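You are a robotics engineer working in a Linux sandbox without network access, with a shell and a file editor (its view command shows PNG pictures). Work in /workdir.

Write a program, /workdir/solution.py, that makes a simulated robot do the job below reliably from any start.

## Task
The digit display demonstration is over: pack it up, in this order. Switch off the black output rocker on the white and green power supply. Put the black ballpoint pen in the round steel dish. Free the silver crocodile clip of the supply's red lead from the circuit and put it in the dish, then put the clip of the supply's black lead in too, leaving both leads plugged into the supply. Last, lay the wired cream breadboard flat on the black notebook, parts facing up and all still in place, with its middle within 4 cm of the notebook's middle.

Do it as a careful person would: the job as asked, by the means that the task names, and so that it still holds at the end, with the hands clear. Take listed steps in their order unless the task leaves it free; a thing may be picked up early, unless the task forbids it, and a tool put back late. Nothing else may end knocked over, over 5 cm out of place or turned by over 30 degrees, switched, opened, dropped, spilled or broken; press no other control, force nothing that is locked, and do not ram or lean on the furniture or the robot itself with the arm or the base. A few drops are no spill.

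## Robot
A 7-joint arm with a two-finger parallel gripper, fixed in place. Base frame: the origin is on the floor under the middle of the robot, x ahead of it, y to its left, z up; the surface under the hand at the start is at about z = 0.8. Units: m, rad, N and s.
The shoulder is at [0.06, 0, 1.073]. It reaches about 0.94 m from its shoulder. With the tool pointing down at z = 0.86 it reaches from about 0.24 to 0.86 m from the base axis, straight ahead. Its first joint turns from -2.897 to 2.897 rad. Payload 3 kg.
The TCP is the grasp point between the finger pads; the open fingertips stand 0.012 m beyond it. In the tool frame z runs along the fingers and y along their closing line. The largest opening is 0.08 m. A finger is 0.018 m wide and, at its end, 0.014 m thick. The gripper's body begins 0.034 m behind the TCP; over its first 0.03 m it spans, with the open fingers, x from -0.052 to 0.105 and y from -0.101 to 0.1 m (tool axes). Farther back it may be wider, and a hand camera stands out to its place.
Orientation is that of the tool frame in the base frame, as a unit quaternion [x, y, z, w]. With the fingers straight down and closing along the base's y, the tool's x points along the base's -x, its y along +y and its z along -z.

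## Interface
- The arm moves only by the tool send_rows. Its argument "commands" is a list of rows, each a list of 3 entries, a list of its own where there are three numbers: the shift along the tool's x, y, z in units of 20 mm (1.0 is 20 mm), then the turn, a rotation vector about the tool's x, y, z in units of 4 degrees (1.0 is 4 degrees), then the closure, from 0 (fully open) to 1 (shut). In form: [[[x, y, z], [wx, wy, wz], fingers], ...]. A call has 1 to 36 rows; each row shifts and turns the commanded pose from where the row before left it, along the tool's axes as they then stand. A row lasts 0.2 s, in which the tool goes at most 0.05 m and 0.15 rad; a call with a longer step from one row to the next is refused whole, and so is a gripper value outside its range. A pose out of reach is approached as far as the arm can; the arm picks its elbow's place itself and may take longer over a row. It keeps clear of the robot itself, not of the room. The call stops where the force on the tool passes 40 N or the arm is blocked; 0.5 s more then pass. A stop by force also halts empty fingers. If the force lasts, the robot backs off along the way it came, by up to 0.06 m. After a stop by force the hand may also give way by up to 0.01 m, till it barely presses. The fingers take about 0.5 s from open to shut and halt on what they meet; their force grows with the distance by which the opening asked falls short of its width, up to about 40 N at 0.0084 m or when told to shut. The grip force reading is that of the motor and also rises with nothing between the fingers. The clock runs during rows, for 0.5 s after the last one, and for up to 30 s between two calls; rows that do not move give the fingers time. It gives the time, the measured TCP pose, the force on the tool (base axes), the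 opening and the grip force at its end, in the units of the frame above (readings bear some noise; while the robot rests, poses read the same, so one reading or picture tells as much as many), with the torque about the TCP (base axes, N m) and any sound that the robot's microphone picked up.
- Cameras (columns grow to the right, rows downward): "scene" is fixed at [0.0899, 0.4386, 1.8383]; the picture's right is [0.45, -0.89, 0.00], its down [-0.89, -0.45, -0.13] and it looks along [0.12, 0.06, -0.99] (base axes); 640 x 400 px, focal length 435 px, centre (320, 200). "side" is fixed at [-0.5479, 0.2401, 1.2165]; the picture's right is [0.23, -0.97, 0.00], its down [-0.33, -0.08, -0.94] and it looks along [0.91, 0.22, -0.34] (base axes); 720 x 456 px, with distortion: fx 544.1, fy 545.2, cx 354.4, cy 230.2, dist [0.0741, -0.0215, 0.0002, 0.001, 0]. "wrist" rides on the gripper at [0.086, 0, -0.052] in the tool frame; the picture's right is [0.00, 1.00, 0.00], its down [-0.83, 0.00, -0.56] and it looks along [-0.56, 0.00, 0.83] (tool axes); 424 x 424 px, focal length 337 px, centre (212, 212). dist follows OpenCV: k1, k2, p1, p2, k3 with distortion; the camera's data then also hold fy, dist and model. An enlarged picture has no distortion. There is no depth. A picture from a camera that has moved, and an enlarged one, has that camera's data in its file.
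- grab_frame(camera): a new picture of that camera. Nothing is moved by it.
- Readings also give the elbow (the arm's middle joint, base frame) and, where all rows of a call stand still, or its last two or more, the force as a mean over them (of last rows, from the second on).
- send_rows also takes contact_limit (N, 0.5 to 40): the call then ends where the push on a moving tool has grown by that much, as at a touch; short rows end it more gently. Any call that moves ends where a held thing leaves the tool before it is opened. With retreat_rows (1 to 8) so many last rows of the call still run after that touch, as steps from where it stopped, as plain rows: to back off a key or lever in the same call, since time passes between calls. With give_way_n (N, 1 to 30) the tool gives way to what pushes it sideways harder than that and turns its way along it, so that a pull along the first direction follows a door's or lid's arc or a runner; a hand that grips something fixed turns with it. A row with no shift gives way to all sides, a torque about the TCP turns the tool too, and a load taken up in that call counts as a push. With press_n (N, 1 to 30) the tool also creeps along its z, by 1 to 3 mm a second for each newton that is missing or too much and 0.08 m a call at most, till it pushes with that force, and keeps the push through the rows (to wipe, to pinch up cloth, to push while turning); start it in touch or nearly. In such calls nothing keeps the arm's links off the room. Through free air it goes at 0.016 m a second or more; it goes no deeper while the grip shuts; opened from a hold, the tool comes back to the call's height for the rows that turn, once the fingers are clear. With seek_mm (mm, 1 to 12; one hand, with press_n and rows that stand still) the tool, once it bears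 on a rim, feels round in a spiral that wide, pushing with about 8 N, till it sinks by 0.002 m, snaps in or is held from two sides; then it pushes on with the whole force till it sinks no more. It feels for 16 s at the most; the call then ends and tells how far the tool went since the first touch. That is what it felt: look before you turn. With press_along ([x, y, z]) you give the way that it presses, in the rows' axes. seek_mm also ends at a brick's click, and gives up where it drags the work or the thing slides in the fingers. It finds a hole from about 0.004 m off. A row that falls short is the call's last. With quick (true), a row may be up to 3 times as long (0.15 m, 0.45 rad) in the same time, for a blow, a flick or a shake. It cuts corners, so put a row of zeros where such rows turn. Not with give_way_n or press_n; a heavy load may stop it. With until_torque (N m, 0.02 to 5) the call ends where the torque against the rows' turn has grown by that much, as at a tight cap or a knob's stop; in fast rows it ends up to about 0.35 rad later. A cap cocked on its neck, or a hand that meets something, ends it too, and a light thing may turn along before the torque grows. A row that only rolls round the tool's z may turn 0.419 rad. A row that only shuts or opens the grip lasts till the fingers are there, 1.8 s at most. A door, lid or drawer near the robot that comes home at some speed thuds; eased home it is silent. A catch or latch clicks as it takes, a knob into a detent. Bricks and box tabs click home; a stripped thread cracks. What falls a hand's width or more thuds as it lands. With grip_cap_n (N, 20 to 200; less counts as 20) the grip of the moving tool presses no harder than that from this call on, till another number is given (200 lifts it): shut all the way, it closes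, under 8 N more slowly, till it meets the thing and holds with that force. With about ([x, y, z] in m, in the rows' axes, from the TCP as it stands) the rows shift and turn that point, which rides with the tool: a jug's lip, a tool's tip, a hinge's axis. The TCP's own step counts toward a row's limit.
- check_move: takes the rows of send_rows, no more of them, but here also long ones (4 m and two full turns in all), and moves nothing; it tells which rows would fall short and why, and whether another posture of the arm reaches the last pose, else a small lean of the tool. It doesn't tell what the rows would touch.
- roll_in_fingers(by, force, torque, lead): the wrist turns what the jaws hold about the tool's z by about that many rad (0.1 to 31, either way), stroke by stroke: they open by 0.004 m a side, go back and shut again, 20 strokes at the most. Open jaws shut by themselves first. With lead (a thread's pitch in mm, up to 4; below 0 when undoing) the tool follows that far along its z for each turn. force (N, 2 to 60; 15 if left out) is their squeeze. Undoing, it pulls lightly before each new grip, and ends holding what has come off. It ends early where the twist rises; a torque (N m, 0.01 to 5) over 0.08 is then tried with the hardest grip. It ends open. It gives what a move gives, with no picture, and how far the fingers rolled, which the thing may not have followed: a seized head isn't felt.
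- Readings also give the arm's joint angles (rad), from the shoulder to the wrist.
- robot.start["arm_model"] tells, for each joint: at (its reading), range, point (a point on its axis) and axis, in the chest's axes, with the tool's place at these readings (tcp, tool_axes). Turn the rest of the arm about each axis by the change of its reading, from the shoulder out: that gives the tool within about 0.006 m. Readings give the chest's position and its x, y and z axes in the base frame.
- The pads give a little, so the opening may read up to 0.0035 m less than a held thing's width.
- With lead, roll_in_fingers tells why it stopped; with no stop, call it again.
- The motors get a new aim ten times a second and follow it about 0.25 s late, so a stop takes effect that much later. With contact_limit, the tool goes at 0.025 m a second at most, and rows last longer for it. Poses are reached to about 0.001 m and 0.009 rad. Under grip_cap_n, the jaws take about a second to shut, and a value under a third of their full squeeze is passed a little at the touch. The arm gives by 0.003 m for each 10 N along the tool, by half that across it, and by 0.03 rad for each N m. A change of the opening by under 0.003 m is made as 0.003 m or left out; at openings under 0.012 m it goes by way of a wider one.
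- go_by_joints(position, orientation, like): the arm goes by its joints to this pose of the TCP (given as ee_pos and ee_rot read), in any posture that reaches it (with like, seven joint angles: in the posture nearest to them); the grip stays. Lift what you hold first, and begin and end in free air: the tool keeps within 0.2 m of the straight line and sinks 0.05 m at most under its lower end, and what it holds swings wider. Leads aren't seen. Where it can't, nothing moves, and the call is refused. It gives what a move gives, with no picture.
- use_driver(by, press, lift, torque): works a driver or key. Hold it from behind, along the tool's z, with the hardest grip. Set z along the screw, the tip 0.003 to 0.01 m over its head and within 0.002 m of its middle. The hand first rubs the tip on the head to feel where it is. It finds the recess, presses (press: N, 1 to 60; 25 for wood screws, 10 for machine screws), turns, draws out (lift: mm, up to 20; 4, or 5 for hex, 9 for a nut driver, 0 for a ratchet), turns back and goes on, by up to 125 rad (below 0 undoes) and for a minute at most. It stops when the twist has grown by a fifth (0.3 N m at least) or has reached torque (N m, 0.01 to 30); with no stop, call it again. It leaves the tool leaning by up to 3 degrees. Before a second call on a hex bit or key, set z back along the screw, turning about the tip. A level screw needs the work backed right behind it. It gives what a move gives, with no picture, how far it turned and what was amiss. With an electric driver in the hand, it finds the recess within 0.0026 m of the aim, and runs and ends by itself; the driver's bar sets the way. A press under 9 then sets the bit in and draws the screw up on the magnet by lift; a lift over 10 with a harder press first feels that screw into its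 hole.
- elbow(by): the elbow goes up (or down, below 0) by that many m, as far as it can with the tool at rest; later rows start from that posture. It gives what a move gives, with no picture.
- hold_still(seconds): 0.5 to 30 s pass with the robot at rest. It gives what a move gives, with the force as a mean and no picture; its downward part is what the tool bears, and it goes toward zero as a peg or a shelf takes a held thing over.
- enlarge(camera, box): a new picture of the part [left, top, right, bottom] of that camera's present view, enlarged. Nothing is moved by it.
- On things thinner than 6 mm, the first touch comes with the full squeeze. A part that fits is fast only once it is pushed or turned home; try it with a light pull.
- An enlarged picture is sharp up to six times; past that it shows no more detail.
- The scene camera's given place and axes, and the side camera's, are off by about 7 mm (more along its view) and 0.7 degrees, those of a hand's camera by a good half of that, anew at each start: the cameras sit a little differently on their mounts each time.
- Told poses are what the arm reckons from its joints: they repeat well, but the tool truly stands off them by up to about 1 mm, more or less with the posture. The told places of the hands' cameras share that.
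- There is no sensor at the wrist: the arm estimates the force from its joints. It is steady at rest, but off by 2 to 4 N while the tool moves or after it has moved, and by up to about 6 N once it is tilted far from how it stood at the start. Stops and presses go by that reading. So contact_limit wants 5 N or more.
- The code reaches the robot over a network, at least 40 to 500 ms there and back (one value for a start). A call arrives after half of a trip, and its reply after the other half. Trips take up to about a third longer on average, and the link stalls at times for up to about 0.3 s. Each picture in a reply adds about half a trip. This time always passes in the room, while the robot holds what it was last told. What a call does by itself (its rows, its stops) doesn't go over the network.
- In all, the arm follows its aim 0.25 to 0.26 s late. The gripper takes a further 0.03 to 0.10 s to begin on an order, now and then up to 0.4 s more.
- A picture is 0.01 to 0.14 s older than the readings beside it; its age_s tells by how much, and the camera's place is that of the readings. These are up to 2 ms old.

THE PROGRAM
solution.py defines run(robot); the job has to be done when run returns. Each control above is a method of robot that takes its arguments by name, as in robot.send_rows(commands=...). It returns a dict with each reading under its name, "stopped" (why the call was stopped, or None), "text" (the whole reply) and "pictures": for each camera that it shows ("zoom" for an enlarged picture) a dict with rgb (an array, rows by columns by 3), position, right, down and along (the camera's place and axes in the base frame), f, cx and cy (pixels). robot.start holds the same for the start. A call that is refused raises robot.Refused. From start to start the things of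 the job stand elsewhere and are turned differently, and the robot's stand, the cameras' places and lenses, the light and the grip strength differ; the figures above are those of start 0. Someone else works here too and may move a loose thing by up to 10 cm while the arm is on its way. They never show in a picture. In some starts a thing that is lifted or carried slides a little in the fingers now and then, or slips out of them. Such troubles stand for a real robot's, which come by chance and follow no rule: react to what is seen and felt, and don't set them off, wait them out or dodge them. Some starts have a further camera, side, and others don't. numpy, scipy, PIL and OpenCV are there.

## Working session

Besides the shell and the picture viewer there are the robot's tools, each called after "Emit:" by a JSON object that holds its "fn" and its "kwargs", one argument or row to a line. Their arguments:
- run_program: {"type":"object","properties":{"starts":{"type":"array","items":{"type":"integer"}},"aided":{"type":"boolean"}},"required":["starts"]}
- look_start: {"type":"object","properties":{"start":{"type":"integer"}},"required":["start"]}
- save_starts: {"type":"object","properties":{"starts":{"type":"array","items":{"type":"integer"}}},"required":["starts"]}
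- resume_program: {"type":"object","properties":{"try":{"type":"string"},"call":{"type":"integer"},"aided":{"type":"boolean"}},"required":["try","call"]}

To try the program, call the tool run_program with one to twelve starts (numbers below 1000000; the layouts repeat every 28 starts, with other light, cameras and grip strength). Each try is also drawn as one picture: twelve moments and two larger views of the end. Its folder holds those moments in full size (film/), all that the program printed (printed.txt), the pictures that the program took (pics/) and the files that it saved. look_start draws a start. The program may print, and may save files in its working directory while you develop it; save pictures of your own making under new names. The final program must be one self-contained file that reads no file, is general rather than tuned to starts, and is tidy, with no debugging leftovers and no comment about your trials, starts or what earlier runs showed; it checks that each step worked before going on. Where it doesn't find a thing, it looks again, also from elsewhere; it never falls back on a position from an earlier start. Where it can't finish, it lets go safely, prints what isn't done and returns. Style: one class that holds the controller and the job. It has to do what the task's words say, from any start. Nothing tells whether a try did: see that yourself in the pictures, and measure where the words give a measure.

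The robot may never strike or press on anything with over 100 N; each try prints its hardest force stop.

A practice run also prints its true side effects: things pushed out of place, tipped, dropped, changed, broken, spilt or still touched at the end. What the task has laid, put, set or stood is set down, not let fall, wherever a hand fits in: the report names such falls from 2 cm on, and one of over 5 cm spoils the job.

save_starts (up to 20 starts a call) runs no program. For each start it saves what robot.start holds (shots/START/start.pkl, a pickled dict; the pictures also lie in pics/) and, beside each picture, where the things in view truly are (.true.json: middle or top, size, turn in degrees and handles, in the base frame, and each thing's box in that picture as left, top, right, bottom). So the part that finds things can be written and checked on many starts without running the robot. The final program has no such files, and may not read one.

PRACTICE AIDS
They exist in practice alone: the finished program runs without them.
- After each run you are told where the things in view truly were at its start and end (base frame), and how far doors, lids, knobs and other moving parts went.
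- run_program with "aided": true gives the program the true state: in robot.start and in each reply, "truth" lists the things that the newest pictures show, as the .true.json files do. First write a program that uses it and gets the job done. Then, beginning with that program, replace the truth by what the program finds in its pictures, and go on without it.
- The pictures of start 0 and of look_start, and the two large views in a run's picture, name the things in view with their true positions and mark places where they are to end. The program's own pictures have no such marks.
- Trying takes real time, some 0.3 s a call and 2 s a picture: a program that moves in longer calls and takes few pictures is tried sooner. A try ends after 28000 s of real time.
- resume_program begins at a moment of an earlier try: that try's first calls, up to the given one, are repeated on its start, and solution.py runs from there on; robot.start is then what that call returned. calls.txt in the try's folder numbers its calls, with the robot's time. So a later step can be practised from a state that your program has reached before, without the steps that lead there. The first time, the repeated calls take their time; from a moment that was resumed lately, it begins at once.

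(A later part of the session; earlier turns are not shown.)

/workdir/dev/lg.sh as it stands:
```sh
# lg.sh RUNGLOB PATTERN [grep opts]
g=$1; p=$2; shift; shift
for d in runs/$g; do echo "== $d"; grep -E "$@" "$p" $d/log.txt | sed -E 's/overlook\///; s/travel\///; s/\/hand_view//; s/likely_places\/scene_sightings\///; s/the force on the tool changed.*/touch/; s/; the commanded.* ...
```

```bash
cd /workdir && sh dev/lg.sh '029_start202' 'slipped' -B12 | head -120; ls; ls dev
```

```text
== runs/029_start202
 search black clip [0.98, 0.98, 0.98, 0.93] [0.2625 0.6717 0.8045 1.8263]
 examined black clip [0.2621 0.6722 0.8052 1.7541 0.0209] 0.94 err [2.4 0.5 2.2]
## grip black clip [0.2621 0.6722 0.8052 1.7541 0.0209] -1 0.011 -19 0 3
93 lay_aside/take_clip/fingers [0.2624 0.673 0.8813] h146 F [-2.1 -1.9 -2. ] w 0.025 0.0 q1.2,0.1 
94 lay_aside/take_clip/grasp/move [0.264 0.6842 0.8812] h-98 F [-0.6 -1.7 -1.2] w 0.025 0.1 q1.0,0.4 
95 lay_aside/take_clip/grasp/move [0.2634 0.6836 0.8337] h-99 F [-0.2 -1.3 -0.4] w 0.025 0.1 q1.0,0.4 
96 lay_aside/take_clip/grasp/move [0.2635 0.6837 0.8135] h-99 F [-0.8 0.1 -1.2] w 0.025 0.1 q1.0,0.4 
97 lay_aside/take_clip/grasp/fingers [0.2635 0.6837 0.8136] h-98 F [-0.2 0.1 -1.4] w 0.0059 23.5 q1.0,0.4 
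 TRUE black clip [0.26, 0.672, 0.804] -> [0.26, 0.672, 0.816] -3.0 0
98 lay_aside/take_clip/shift [0.2637 0.6836 0.8264] h-98 F [-0.2 -2. -2.7] w 0.0059 22.9 q1.0,0.4 
 TRUE black clip [0.26, 0.672, 0.816] -> [0.259, 0.671, 0.804] 3.0 0
99 lay_aside/take_clip/shift [0.2638 0.6827 0.8511] h-98 F [-0.3 -1. -2.7] w 0.0 18.0 stopped in row 3: the held thing left the tool
## Trying again: the black clip slipped out
--
 search black clip [0.93, 0.93, 0.89, 0.89] [0.259 0.6721 0.8045 1.6944]
 search black clip [0.88, 0.88, 0.87, 0.87] [0.2673 0.6711 0.8185 1.7017]
 search black clip [0.83, 0.8, 0.78, 0.75] [0.2757 0.6829 0.8325 1.6127]
 search black clip [0.75, 0.75, 0.73, 0.73] [0.2829 0.6857 0.8445 1.6137]
 examined black clip [0.2587 0.6718 0.8042 1.6567 0.0744] 0.93 err [0.9 0.2 1.2]
## grip black clip [0.2587 0.6718 0.8042 1.6567 0.0744] -1 0.011 -4 0 3
111 lay_aside/take_clip/fingers [0.258 0.6742 0.8826] h-160 F [-2. -0.6 -1.6] w 0.0252 0.1 q1.0,0.3 
112 lay_aside/take_clip/grasp/move [0.2617 0.6826 0.8827] h-89 F [ 0. -0.6 0.5] w 0.0252 0.1 q0.9,0.5 
113 lay_aside/take_clip/grasp/move [0.2617 0.6831 0.8334] h-89 F [ 0.7 -1.2 0.1] w 0.0252 0.0 q0.9,0.5 
114 lay_aside/take_clip/grasp/move [0.2613 0.6834 0.8138] h-89 F [-0.5 -1.3 -0.5] w 0.0252 0.0 q0.9,0.5 
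115 lay_aside/take_clip/grasp/fingers [0.2612 0.6833 0.8136] h-89 F [-0.6 -1.6 -0.3] w 0.0059 22.7 q0.9,0.5 
116 lay_aside/take_clip/shift [0.261 0.6828 0.8263] h-89 F [-0.2 -0.1 -1.9] w 0.0 20.5 stopped in row 3: the held thing left the tool
## Trying again: the black clip slipped out
--
 search black clip [0.76, 0.74, 0.72, 0.7] [0.2679 0.7039 0.8445 1.508]
 examined black clip [0.258 0.6699 0.8046 1.6211 0.0932] 0.95 err [ 0.1 -0. 1.6]
## grip black clip [0.258 0.6699 0.8046 1.6211 0.0932] -1 0.011 -4 0 3
128 lay_aside/take_clip/fingers [0.258 0.6741 0.8825] h-106 F [-0.8 -0.3 -1.7] w 0.0257 0.0 q0.8,0.6 
129 lay_aside/take_clip/grasp/move [0.2608 0.6814 0.8827] h-91 F [-1.6 -1.3 -2.9] w 0.0257 0.1 q0.8,0.6 
130 lay_aside/take_clip/grasp/move [0.2604 0.6807 0.8342] h-91 F [-0.3 -1.5 -1.7] w 0.0257 0.1 q0.8,0.6 
131 lay_aside/take_clip/grasp/move [0.2607 0.6817 0.8133] h-91 F [-0.7 -0.3 -0.5] w 0.0257 0.1 q0.8,0.6 
132 lay_aside/take_clip/grasp/fingers [0.2606 0.6816 0.8131] h-91 F [-0.9 -0.2 -0.2] w 0.0059 21.9 q0.8,0.6 
 TRUE black clip [0.259, 0.671, 0.804] -> [0.26, 0.668, 0.816] 5.0 1
133 lay_aside/take_clip/shift [0.2616 0.6807 0.8266] h-91 F [-0.2 -0.9 -2. ] w 0.0059 22.1 q0.8,0.6 
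 TRUE black clip [0.26, 0.668, 0.816] -> [0.258, 0.667, 0.804] 2.0 0
134 lay_aside/take_clip/shift [0.2612 0.6798 0.8517] h-91 F [ 1.2 -1.2 -2. ] w 0.0 17.4 stopped in row 3: the held thing left the tool
## Trying again: the black clip slipped out
dev
pics
runs
shots
solution.py
start0
t1.py
t2.py
t3.py
base.py
cal.py
e1.py
e2.py
e3.py
e4.py
ed.py
final.py
grips.py
lg.sh
mk.sh
mkclipset.py
mkdishset.py
mos.py
p1_head.py
p1_v11.py
p1_v14.py
p2_job.py
p2_v11.py
p3_debug.py
pv.py
t_cal.py
t_clip.py
t_dish.py
t_grip.py
t_in.py
t_in2.py
t_moved.py
t_pen.py
t_pen2.py
t_pen3.py
t_scene.py
t_wrist.py
v1.py
v2.py
v3.py
v4.py
v5.py
v6.py
v7.py
v_clip.py
v_lay.py
```

```bash
cd /workdir && cat dev/p2_job.py
```

```text
# -------------------------------------------------------------- controller

class Packer:
    """Moves the arm, looks, and does the job step by step."""

    def __init__(self, robot):
        self.robot = robot
        self.state = robot.start
        self.closure = 0.0
        self.mount = np.zeros(6)
        self.scene_shift = np.zeros(3)
        self.bench = {}
        self.site = None
        self.known = {}
        self.load = None
        self.handled = set()
        self.setbacks = 0

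    # ---- moving

    @property
    def point(self):
        return np.array(self.state["ee_pos"])

    @property
    def axes(self):
        return Rotation.from_quat(self.state["ee_rot"]).as_matrix()

    def path(self, point, heading, pitch, step):
        """Poses along a straight line; the hand turns the way that the wrist can go."""
        start, was = self.point, heading_of(self.axes)
        tilt = Rotation.from_matrix(hand_axes(was).T @ self.axes).as_rotvec()
        new_tilt = np.array([0.0, pitch, 0.0])
        was = bearing(start) + wrist_angle(start, was)
        heading = bearing(point) + wrist_angle(point, heading)
        swing = abs(heading - was) + np.linalg.norm(new_tilt - tilt)
        count = int(max(np.linalg.norm(point - start) / step, swing / 0.13)) + 1
        for share in np.arange(1, count + 1) / count:
            place = start + share * (point - start)
            axes = hand_axes(was + share * (heading - was)) @ turn(tilt + share * (new_tilt - tilt))
            yield place, leaned(place, axes)

    def follow(self, poses, touch=None, **options):
        """Goes through the poses. With touch (N), a contact ends the move and gives False."""
        point, axes, rows = self.point, self.axes, []
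        for goal, goal_axes in poses:
            spin = Rotation.from_matrix(axes.T @ goal_axes).as_rotvec()
            count = int(max(np.linalg.norm(goal - point) / 0.045, np.linalg.norm(spin) / 0.14)) + 1
            for _ in range(count):
                rows.append([((goal - point) @ axes / count / 0.02).tolist(),
                             (spin / count / (4 * DEG)).tolist(), self.closure])
                axes = axes @ turn(spin / count)
            point = goal
        if touch:
            options["contact_limit"] = touch
        for first in range(0, len(rows), 36):
            self.state = self.robot.send_rows(commands=rows[first:first + 36], **options)
            require(not self.load or self.holding(), f"the {self.load} slipped out")
            if self.state["stopped"]:
                require(touch, "the hand met something on its way")
                return False
        return True

    def move(self, point, heading, pitch=0.0, step=0.04, touch=None):
        return self.follow(self.path(point, heading, pitch, step), touch)

    def shift(self, point, step=0.02, touch=None, **options):
        """A straight move without turning."""
        places = np.linspace(self.point, point, int(np.linalg.norm(point - self.point) / step) + 2)
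        return self.follow([(place, self.axes) for place in places[1:]], touch, **options)

    def in_front(self, point):
        """The nearest place before the apparatus, where the hand may go high."""
        if self.site is None:
            return point
        return point - max(within(self.site, point)[1] + 0.14, 0) * unit(self.site[3] + np.pi / 2)

    def travel(self, point, heading, pitch=0.0):
        """Takes the empty hand to a pose; it changes height in front of the apparatus only."""
        if point[2] > self.point[2] + 0.02 and apart(self.in_front(self.point), self.point) > 0.02:
            self.shift(self.in_front(self.point), 0.04)
        if point[2] < self.point[2] - 0.02 and apart(self.in_front(point), point) > 0.04:
            self.move(self.in_front(point), heading, pitch)
        self.move(point, heading, pitch)

    def straighten(self):
        """Undoes the twist that the shoulder gathers, which would bring the arm up against itself."""
        joints = np.array(self.state["joint angles"])
        if abs(joints[2]) > 0.4:
            joints[[0, 2, 4]] = bearing(self.point), 0.0, 0.0
            with contextlib.suppress(self.robot.Refused):
                self.state = self.robot.go_by_joints(
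                    position=self.state["ee_pos"], orientation=self.state["ee_rot"], like=joints.tolist())

    def fingers(self, width, **options):
        self.closure = float(np.clip(1 - width / 0.08, 0, 1))
        rows = [[[0, 0, 0], [0, 0, 0], self.closure]] * (3 if width else 6)
        self.state = self.robot.send_rows(commands=rows, **options)

    def holding(self):
        return self.closure == 1 and self.state["width"] > 0.0015 and self.state["finger_force"] > 2

    def grasp(self, name, point, heading, pitch, widths, force):
        """Goes straight down round a thing and shuts on it."""
        self.move(at(point, self.point[2]), heading, pitch)
        self.move(point + 0.02 * UP, heading, pitch, 0.012)
        self.move(point, heading, pitch, 0.005, touch=8)
        require(np.linalg.norm(self.point - point) < 0.006, f"the way down to the {name} is blocked")
        self.fingers(0, grip_cap_n=force)
        require(widths[0] < self.state["width"] < widths[1], f"the {name} is not in the fingers")
        self.load = name

    def release(self, gap=0.012):
        if self.load:
            self.known[self.load] = np.r_[self.point, 0.0, 0.0]
            self.handled.add(self.load)
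            self.load = None
        self.fingers(self.state["width"] + gap)
        self.shift(at(self.point, max(CRUISE, self.point[2])), 0.012)

    def let_go(self):
        """Sets down whatever is held, and lifts the hand off the bench."""
        if self.holding():
            with contextlib.suppress(RuntimeError):
                self.shift(at(self.point, LOWEST + 0.001), 0.003, touch=6)
        self.release(0.02)

    # ---- looking

    def picture(self, camera):
        picture = self.robot.grab_frame(camera=camera)["pictures"][camera]
        if camera not in self.bench:
            self.bench[camera] = bench_colour(picture["rgb"])
        return picture

    def hand_view(self, doubt=1.0):
        view = as_view(self.picture("wrist"), self.mount)
        hidden = finger_mask(view, self.point, self.axes, self.state["width"])
        return add_maps(view, self.bench["wrist"], hidden, doubt)

    def scene_view(self, around=None, half=0.22):
        """The scene camera's picture, or its enlarged part round a point."""
        view = as_view(self.picture("scene"))
        if around is not None:
            middle = project(view, around)
            half *= view["f"] / np.linalg.norm(around - view["place"])
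            size = np.array(view["rgb"].shape[1::-1])
            corners = np.r_[np.clip(middle - half, 0, size - 40), np.clip(middle + half, 40, size)]
            reply = self.robot.enlarge(camera="scene", box=corners.astype(int).tolist())
            view = as_view(reply["pictures"]["zoom"])
        view["place"] = view["place"] + self.scene_shift
        hidden = arm_mask(view, self.point, self.axes, np.array(self.state["elbow"]))
        return add_maps(view, self.bench["scene"], hidden)

    def overlook(self, target, height, turned=0.0):
        """Looks down on a place on the bench with the hand camera."""
        point = self.in_front(at(target, height))
        point += max(0.28 - apart(point, SHOULDER), 0) * unit(bearing(point))
        heading = nearest_heading(point, self.site[3] + np.pi / 2 + turned)
        ahead = (at(target, height) - point) @ unit(heading)
        pitch = 28 * DEG - np.arctan2(ahead + 0.086, height + 0.052 - BENCH)
        if self.closure > 0:
            self.fingers(0.08)
        self.travel(point, heading, min(pitch, 45 * DEG))
        self.straighten()
        return self.hand_view()

    def lookouts(self, near):
        """Places all over the front of the bench, the nearest first."""
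        places = [on(self.site, (x, y, 0)) for x in (-0.36, -0.18, 0.0, 0.18)
                  for y in (-0.08, -0.3)]
        return sorted(places, key=lambda place: apart(place, near))

    def screened(self, name, view):
        """The view without the glints of other known things, which might pass for a clip."""
        if name.endswith("clip"):
            others = set(IN_DISH if name in self.handled else BODIES) & set(BODIES) & set(self.known)
            bodies = [on(self.known[other], BODIES[other]) for other in others - {name}]
            view["maps"]["metal"][hull_mask(view, bodies)] = 0
        return view

    def leeway(self):
        """How much lower a score may be after setbacks, as for a thing that is partly covered."""
        return min(0.01 * self.setbacks, 0.04)

    def scene_sightings(self, name, near):
        small = name in IN_DISH
        view = self.screened(name, self.scene_view(near if small else None))
        return [pose for score, pose, _ in search(SHAPES[name], view, near, 0.25 if small else 0.5)[:1]
                if score > LEAST_SCORE[name] - 0.03]

    def likely_places(self, name, near):
        if name in self.known:
            near = self.known[name][:3]
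            yield near
        yield from self.scene_sightings(name, near)
        for place in [near] + self.lookouts(near):
            yield place
            yield from self.scene_sightings(name, near)

    def sightings(self, name, view, near, radius):
        """The search at every height at which the thing can have come to lie."""
        lifts = (0.0,)
        if name in self.handled:
            lifts = (0.0, NOTEBOOK_HEIGHT) if name == "board" else (0.0, 0.014, 0.028, 0.04)
        found = [item for lift in lifts for item in search(SHAPES[name], view, near, radius, BENCH + lift)]
        if name.endswith("clip"):
            found = [item for item in found if apart(item[1], self.sockets()) < LEAD_LENGTH + 0.06]
        return sorted(found, key=lambda item: -item[0])

    def find(self, name, near):
        """Looks for a thing with the hand camera, from two sides, at ever less likely places."""
        least = LEAST_SCORE[name] - self.leeway()
        for place in self.likely_places(name, np.array(near[:3])):
            for turned in (0.0, np.pi):
                target = place
                for _ in range(3):
                    view = self.screened(name, self.overlook(target, LOOK_HEIGHT[name], turned))
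                    found = self.sightings(name, view, target, 0.2)
                    if not found or found[0][0] < least - 0.06:
                        break
                    score, pose, _ = found[0]
                    if apart(pose, target) > 0.04:
                        target = pose
                        continue
                    unmoved = name in self.known and apart(pose, self.known[name]) < 0.01
                    if score < least and not unmoved:
                        break
                    self.known[name] = pose
                    return pose
        raise RuntimeError(f"the {name} is not to be seen")

    def examine(self, name, pose):
        """The pose in space of a small thing, its shape, and the two close views that give them."""
        def drawback(middle):
            cameras = [at(pose, BENCH) - 0.04 * unit(middle + aside) for aside in (-0.8, 0.8)]
            cramped = max(0.015 - self.room(np.array(cameras)), 0)
            return abs(np.sin(middle - pose[3] - self.setbacks)) + 100 * cramped

        middles = bearing(pose) + np.linspace(WRIST_RANGE[0] + 0.8, WRIST_RANGE[1] - 0.8, 25)
        middle = min(middles, key=drawback)
        views, sightings = [], []
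        del self.known[name]
        for aside in (-0.8, 0.8):
            self.travel(at(pose, max(CRUISE, pose[2] + 0.06)), middle + aside)
            views.append(self.screened(name, self.hand_view(0.4)))
            sightings += self.sightings(name, views[-1], pose, 0.04)[:3]
        require(sightings, f"the {name} is gone")
        pose, score, shape = max(((*refine(shape, seen, views, in_space=True), shape)
                                  for _, seen, shape in sightings), key=lambda fit: fit[1])
        newest = match(shape, pose[None], views[-1:])[0]
        least = LEAST_SCORE[name] - 0.02 - self.leeway()
        require(min(score, newest + 0.04) > least, f"the {name} has moved")
        self.known[name] = pose
        return pose, shape, views

    def dish_stayed(self):
        """Looks for the dish from the laden hand, and tells whether it is where it was."""
        dish = self.known["dish"]
        for height in (CARRY, BENCH + 0.16):
            self.shift(at(self.point, height))
            found = search(SHAPES["dish"], self.hand_view(0.15), dish, 0.13)
            if found and found[0][0] > LEAST_SCORE["dish"] + 0.03:
                stayed = apart(found[0][1], dish) < 0.008
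                self.known["dish"] = dish if stayed else found[0][1]
                return stayed
        raise RuntimeError("the dish is gone")

    def in_dish(self, name):
        """Whether the thing is seen lying well inside the dish."""
        dish = self.find("dish", on(self.site, (-0.2, -0.3, 0.0)))
        if name not in self.handled or apart(self.known.get(name, dish), dish) > 0.15:
            return False
        for turned in (0.0, 1.2, -1.2):
            contents = dish_contents(self.overlook(dish, LOOK_HEIGHT["dish"], turned), dish)
            self.known.update({thing: contents[thing] for thing in self.handled & set(contents)})
            if name in contents:
                return True
        return False

    # ---- the job

    def survey(self):
        """Finds the board, and calibrates both cameras on it."""
        facing = bearing(self.point)
        for aside in (0.0, 0.5, -0.5):
            if aside:
                self.move(at(SHOULDER + 0.36 * unit(facing + aside), 1.08), facing + aside)
            found = search(SHAPES["board"], self.scene_view(), SHOULDER, 1.0)
            if found and found[0][0] > LEAST_SCORE["board"]:
                break
        else:
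            raise RuntimeError("the board is not to be seen")
        rough = self.site = self.known["board"] = facing_away(found[0][1])
        pictures = []
        for local, height, aside in (((0.0, -0.1, 0), 0.96, 0.0), ((0.03, -0.03, 0), 0.92, 1.4),
                                     ((0.0, 0.0, 0), 0.895, 0.0), ((-0.02, -0.03, 0), 0.92, -1.4)):
            point = at(on(rough, local), height)
            self.travel(point, bearing(point) + aside)
            pictures.append(self.picture("wrist"))
        mount = mount_error(pictures, rough)
        require(mount is not None, "the hand camera could not be calibrated")
        self.mount = mount
        board = self.site = facing_away(self.find("board", rough))
        if apart(board, rough) < 0.04:
            self.scene_shift += at(board - rough, 0.0)
        return True

    def switch_off(self):
        """Presses the raised end of the output rocker, ever harder, till the supply shows 0 V."""
        supply = self.find("supply", on(self.site, (-0.25, 0.0, 0.0)))
        rocker = (0.070, -0.052, 0.0)
        heading, pitch = supply[3] - np.pi / 2, 24 * DEG
        while pitch < 45 * DEG and stretch(on(supply, rocker), hand_axes(heading, pitch)) > ARM_SPAN:
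            pitch += DEG
        lookout = on(supply, (0.015, -0.06, 0.1))
        self.move(self.in_front(lookout), heading, pitch)
        self.move(lookout, heading, pitch)
        view = self.hand_view(0.4)
        supply, score = refine(SHAPES["supply"][0], supply, [view])
        require(score > LEAST_SCORE["supply"], "the supply is gone")
        self.known["supply"] = supply
        press = on(supply, rocker) - hand_axes(heading, pitch) @ LEANING_TIP
        self.fingers(0)
        for force in (9, 14, 21, 32):
            if shows_zero(view, supply):
                break
            self.move(press + 0.04 * UP, heading, pitch)
            self.move(press + 0.015 * UP, heading, pitch, 0.008)
            self.move(press + (0.008 - force * 0.0003) * UP, heading, pitch, 0.001, touch=force)
            self.shift(press + 0.04 * UP)
            self.move(lookout, heading, pitch)
            view = self.hand_view()
        self.shift(self.in_front(lookout), 0.04)
        return shows_zero(view, supply)

    def sockets(self):
        return on(self.known["supply"], (0.0, -0.056, 0.0))

    def lane(self):
        """The heading from the supply's sockets to the dish."""
        return direction(self.sockets(), self.known["dish"])

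    def draw_off(self, pen, heading):
        """Takes a pen that has fallen against the dish by its far end, and lays it farther out."""
        dish = self.known["dish"]
        end = max(on(pen, [(-0.06, 0, 0), (0.046, 0, 0)]), key=lambda spot: apart(spot, dish))
        beyond = end + 0.035 * unit(direction(pen, end))
        self.move(at(beyond, CRUISE), heading)
        self.shift(at(beyond, LOWEST), 0.005, touch=8)
        self.shift(at(end, self.point[2]), 0.005, touch=8)
        self.fingers(0, grip_cap_n=20)
        self.shift(self.point + 0.05 * unit(direction(dish, pen)) + 0.003 * UP, 0.005, touch=8)
        self.release()

    def stow_pen(self):
        """Lays the pen across the dish, its tip down and toward the supply."""
        def ease(flip):
            clear = self.clearance(point, hand_axes(pen[3] + flip, lean * np.cos(flip)))
            return wrist_allows(pen, pen[3] + flip), min(clear, 0.004)

        if self.in_dish("pen"):
            return True
        pen, _, _ = self.examine("pen", self.find("pen", self.site))
        point = at(pen, max(pen[2] + 0.005, LOWEST))
        lean = -np.clip(pen[4] + 6 * DEG, -13 * DEG, 13 * DEG)
        flip = max((0.0, np.pi), key=ease)
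        heading, sense = pen[3] + flip, np.cos(flip)
        self.fingers(0.028)
        if ease(flip)[1] < 0 and pen[2] < BENCH + 0.016 and 0.06 < apart(pen, self.known["dish"]) < 0.2:
            self.draw_off(pen, heading)
            return False
        self.grasp("pen", point, heading, lean * sense, (0.007, 0.017), 20)
        self.shift(at(point, CARRY), 0.012)
        for _ in range(4):
            goal = self.known["dish"][:3] + 0.002 * unit(self.lane())
            heading = nearest_heading(goal, self.lane() + np.pi + flip)
            self.move(at(goal, CARRY), heading, -6 * DEG * sense, 0.025)
            if self.dish_stayed():
                break
        self.move(at(goal, BENCH + 0.045), heading, 11 * DEG * sense, 0.006, touch=6)
        self.move(at(goal, BENCH + 0.034), heading, 11 * DEG * sense, 0.002, touch=5)
        self.release()
        return False

    def room(self, points):
        """How far the nearest of these points is from the supply and the dish."""
        local = within(self.known["supply"], points)
        off_supply = np.c_[abs(local[:, :2]), local[:, 2]] - (0.095, 0.072, 0.03)
        local = within(self.known["dish"], points)
        off_dish = np.c_[np.linalg.norm(local[:, :2], axis=1) - DISH_RIM, local[:, 2] + 0.004]
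        return min(off_supply.max(1).min(), off_dish.max(1).min())

    def clearance(self, point, axes):
        """How far the hand stays from the bench, the supply and the dish."""
        body, fingers = point + HAND @ axes.T, point + FINGERS @ axes.T
        return min(body[:, 2].min() - BENCH - 0.008, self.room(np.vstack([body, fingers])))

    def clip_grip(self, clip, side, spots, views):
        """The best way to take a clip: (spot, point, heading, pitch, flip).

        The hand keeps off the supply and the dish, and the fingers off the leads. They
        may come askew for that, since the clip turns square to them as they shut.
        """
        dish, options = self.known["dish"], []
        leads = [np.maximum(view["maps"]["red"], view["maps"]["black"]) for view in views]
        for spot, skew, pitch, flip in itertools.product(
                spots, np.array([0, -15, 15, -30, 30, -42, 42]) * DEG,
                np.array([0, -8, 8, -16, 16, 28]) * DEG, (0.0, np.pi)):
            lever_side = side if spot > 0 else 0
            place = on(clip, (spot, 0.0035 * lever_side, 0))
            point = at(place, max(place[2] + 0.008, LOWEST) + 0.003 * abs(pitch))
            heading = clip[3] + 4 * DEG * lever_side + skew + flip
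            if not wrist_allows(point, heading):
                continue
            swing = nearest_heading(dish, self.lane() + flip) - nearest_heading(point, heading)
            cost = CLIP_SPOTS[spot] + abs(skew) + 1.5 * abs(pitch) + 0.1 * abs(swing + 2)
            cost += 500 * max(0.008 - self.clearance(point, hand_axes(heading, pitch)), 0)
            cost += 0.5 * (not wrist_allows(dish, self.lane() + flip))
            jaws = on([*place, heading, 0], patch(-9, 9, -20, 20, 7, 15))
            jaws = jaws[abs(within(clip, jaws)[:, 1] - 0.003 * lever_side) > 0.008]
            on_top_of_leads = place[2] > BENCH + 0.007
            for view, lead in zip(views, leads):
                cost += (0.5 if on_top_of_leads else 3) * np.mean(sample(view, lead, jaws[None]) > 0.6)
            options.append((cost, spot, point, heading, pitch, flip))
        return min(options, key=lambda option: option[0])[1:]

    def take_clip(self, name):
        """Lifts a clip; pinching its lever opens the jaws. Gives the spot and flip of the grip."""
        near = self.site if name == "red clip" else on(self.known["supply"], (0.1, -0.2, -PANEL_HEIGHT))
        clip, shape, views = self.examine(name, self.find(name, near))
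        biting = name == "red clip" and apart(clip, self.known["board"]) < 0.15
        spot, point, heading, pitch, flip = self.clip_grip(
            clip, shape["side"], [CLIP_LEVER] if biting else CLIP_SPOTS, views)
        print("grip", name, clip, shape["side"], spot, round(wrap(heading - flip - clip[3]) / DEG), round(pitch / DEG), round(flip))
        self.fingers(0.026)
        self.grasp(name, point, heading, pitch, (0.0015, 0.009 if biting else 0.013), 20)
        self.shift(point + (0.001 if biting else 0.013) * UP, 0.005)
        back = self.point - (0.015 if biting else 0.025 - spot) * unit(clip[3])
        if biting or (spot < 0.01 and self.clearance(back, self.axes) > 0.008):
            require(self.shift(back, 0.005, touch=LEAD_PULL), f"the {name} does not come free")
        require(self.shift(at(self.point, CARRY), 0.012, touch=LEAD_PULL), f"the {name} is caught")
        self.shift(self.in_front(self.point), touch=LEAD_PULL)
        return spot, flip

    def lay_aside(self):
        """Lays the black lead out to the far side, so that the red one cannot wind round it."""
        spot, flip = self.take_clip("black clip")
        front = self.known["supply"][3] - np.pi / 2
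        way = front + min(wrap(self.lane() - front), 0) - 24 * DEG
        goal = at(self.sockets(), CARRY) + 0.43 * unit(way)
        while apart(goal, MAST) < 0.285:
            goal -= 0.005 * unit(way)
        goal += spot * unit(way)
        heading = nearest_heading(goal, way + flip)
        for short in (0.2, 0.0):
            self.move(goal - short * unit(way), heading, touch=LEAD_PULL)
            require(apart(self.point, goal) < short + 0.08, "the black lead is caught")
        self.shift(at(self.point - 0.01 * unit(way), BENCH + 0.03), 0.01)
        self.let_go()
        return True

    def stow_clip(self, name, side):
        """Lays a clip on one side of the pen, its nose away from the supply."""
        if self.in_dish(name):
            return True
        spot, flip = self.take_clip(name)
        for _ in range(4):
            dish, ahead = self.known["dish"], unit(self.lane())
            heading = nearest_heading(dish, self.lane() + flip)
            goal = at(dish, CARRY) + 0.033 * side * np.cross(UP, ahead) + 0.01 * ahead
            entry = goal - 0.14 * ahead
            # Going past the goal and back leaves slack, so that the lead does not pull the clip out.
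            slack = np.clip(LEAD_LENGTH + spot - apart(goal, self.sockets()), 0, 0.03)
            if self.move(entry, heading, touch=LEAD_PULL):
                self.move(goal + slack * ahead, heading, touch=LEAD_PULL)
            if apart(self.point, goal + slack * ahead) > slack + 0.02:
                if apart(self.point, dish) < 0.13:
                    self.shift(entry)
                raise RuntimeError(f"the lead of the {name} is caught")
            if self.dish_stayed():
                break
        goal += min((self.point - goal) @ ahead - 0.005, 0) * ahead
        self.move(at(goal, BENCH + 0.058), heading, step=0.01)
        self.move(at(goal, BENCH + 0.029), heading, step=0.002, touch=5)
        self.release()
        return False

    def keep_dish_filled(self):
        """Puts back whatever a later lead has dragged out of the dish."""
        return self.stow_pen() and self.stow_clip("red clip", 1) and self.stow_clip("black clip", -1)

    def draw_near(self, board, by):
        """Slides the board toward the robot, with the fingertips on a bare part of it."""
        spot = on(board, (0.05, -BOARD_WIDTH / 2, 0))
        heading, pitch = bearing(spot) + np.pi, 22 * DEG
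        press = spot - hand_axes(heading, pitch) @ LEANING_TIP
        self.fingers(0)
        self.travel(at(press, CRUISE), heading, pitch)
        self.move(press + 0.012 * UP, heading, pitch, 0.012)
        self.move(press - 0.004 * UP, heading, pitch, 0.003, touch=6)
        down = (-UP @ self.axes).tolist()
        self.shift(self.point + by * unit(heading), 0.008, press_n=8, press_along=down)
        self.shift(at(self.point, CRUISE))

    def board_route(self, board, notebook):
        """The hand's poses (point, heading) that bring the board over the notebook.

        The board ends as nearly along the notebook as the wrist and the dish allow.
        """
        outline, options = border(BOARD_OUTLINE, (0,), 12), []
        for swing, flip in itertools.product(np.arange(-110, 111, 2) * DEG, (0, np.pi)):
            end = np.array([*notebook[:2], board[2], board[3] + swing, 0])
            turned = np.r_[0.3 * board[:3] + 0.7 * end[:3], end[3:]]
            route = [(on(pose, BOARD_GRIP), pose[3] + flip) for pose in (board, turned, end)]
            if all(wrist_allows(*stop) for stop in route):
                poses = np.r_[np.linspace(board, turned, 8), np.linspace(turned, end, 4)]
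                gap = min(np.linalg.norm((on(pose, outline) - self.known["dish"][:3])[:, :2], axis=1).min()
                          for pose in poses) - DISH_RIM
                askew = abs(wrap(2 * (end[3] - notebook[3]))) / 2
                options.append((askew ** 2 + 0.15 * abs(swing) + 50 * max(0.025 - gap, 0), route))
        return min(options, key=lambda option: option[0])[1]

    def shelve_board(self):
        """Lays the board on the middle of the notebook."""
        notebook = self.find("notebook", on(self.site, (0.1, -0.3, 0.0)))
        board = facing_away(self.find("board", self.site))
        if apart(board, notebook) < 0.02:
            return True
        point = on(board, BOARD_GRIP)
        if stretch(point, hand_axes(board[3])) > ARM_SPAN:
            self.draw_near(board, apart(point, SHOULDER) - 0.77)
            return False
        shape, views = SHAPES["board"][0], [self.hand_view(0.15)]
        self.travel(at(point, CRUISE), self.board_route(board, notebook)[0][1])
        views.append(self.hand_view(0.15))
        if "board" in self.handled:
            board, _ = refine(shape, board, views, in_space=True)
        board, score = refine(shape, board, views[1:])
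        require(score > LEAST_SCORE["board"], "the board has moved")
        (point, heading), *onward = self.board_route(board, notebook)
        fingers = on(board, BOARD_GRIP + patch(-12, 12, -57, 57, 2, 5))
        over_notebook = (abs(within(notebook, fingers)[:, :2]) < (0.105, 0.08)).all(1).any()
        point[2] = max(point[2] - 0.002, LOWEST + NOTEBOOK_HEIGHT * over_notebook)
        self.grasp("board", point, heading, 0.0, (0.048, 0.06), 200)
        height = LOWEST + 0.04
        self.shift(at(point, height), 0.01)
        drift = np.zeros(3)
        for point, heading in onward:
            for seen in self.scene_sightings("notebook", notebook[:3]):
                if 0.03 < apart(seen, notebook) < 0.13:
                    drift = at(seen - notebook, 0.0)
            self.move(at(point + drift, height), heading, step=0.02)
        self.shift(at(self.point, LOWEST + NOTEBOOK_HEIGHT + 0.005), 0.004, touch=8)
        self.shift(at(self.point, LOWEST + NOTEBOOK_HEIGHT), 0.001, touch=6)
        self.release(0.03)
        return False

    def attempt(self, step, *arguments):
        """Repeats a step till it sees its own work done."""
        self.setbacks = 0
        for _ in range(10):
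            try:
                if step(*arguments):
                    return True
            except (RuntimeError, self.robot.Refused) as trouble:
                print(f"Trying again: {trouble}")
                self.setbacks += 1
                self.let_go()
        return False

    def run(self):
        steps = [("look over the bench", self.survey),
                 ("switch off the output", self.switch_off),
                 ("put the pen in the dish", self.stow_pen),
                 ("clear the black lead off the red one", self.lay_aside),
                 ("put the red lead's clip in the dish", self.stow_clip, "red clip", 1),
                 ("put the black lead's clip in the dish", self.stow_clip, "black clip", -1),
                 ("see that all three stay in the dish", self.keep_dish_filled),
                 ("lay the breadboard on the notebook", self.shelve_board)]
        while steps and self.attempt(*steps[0][1:]):
            steps.pop(0)
        print("Not done: " + "; ".join(step[0] for step in steps) if steps else "All packed up.")


def run(robot):
    Packer(robot).run()
```

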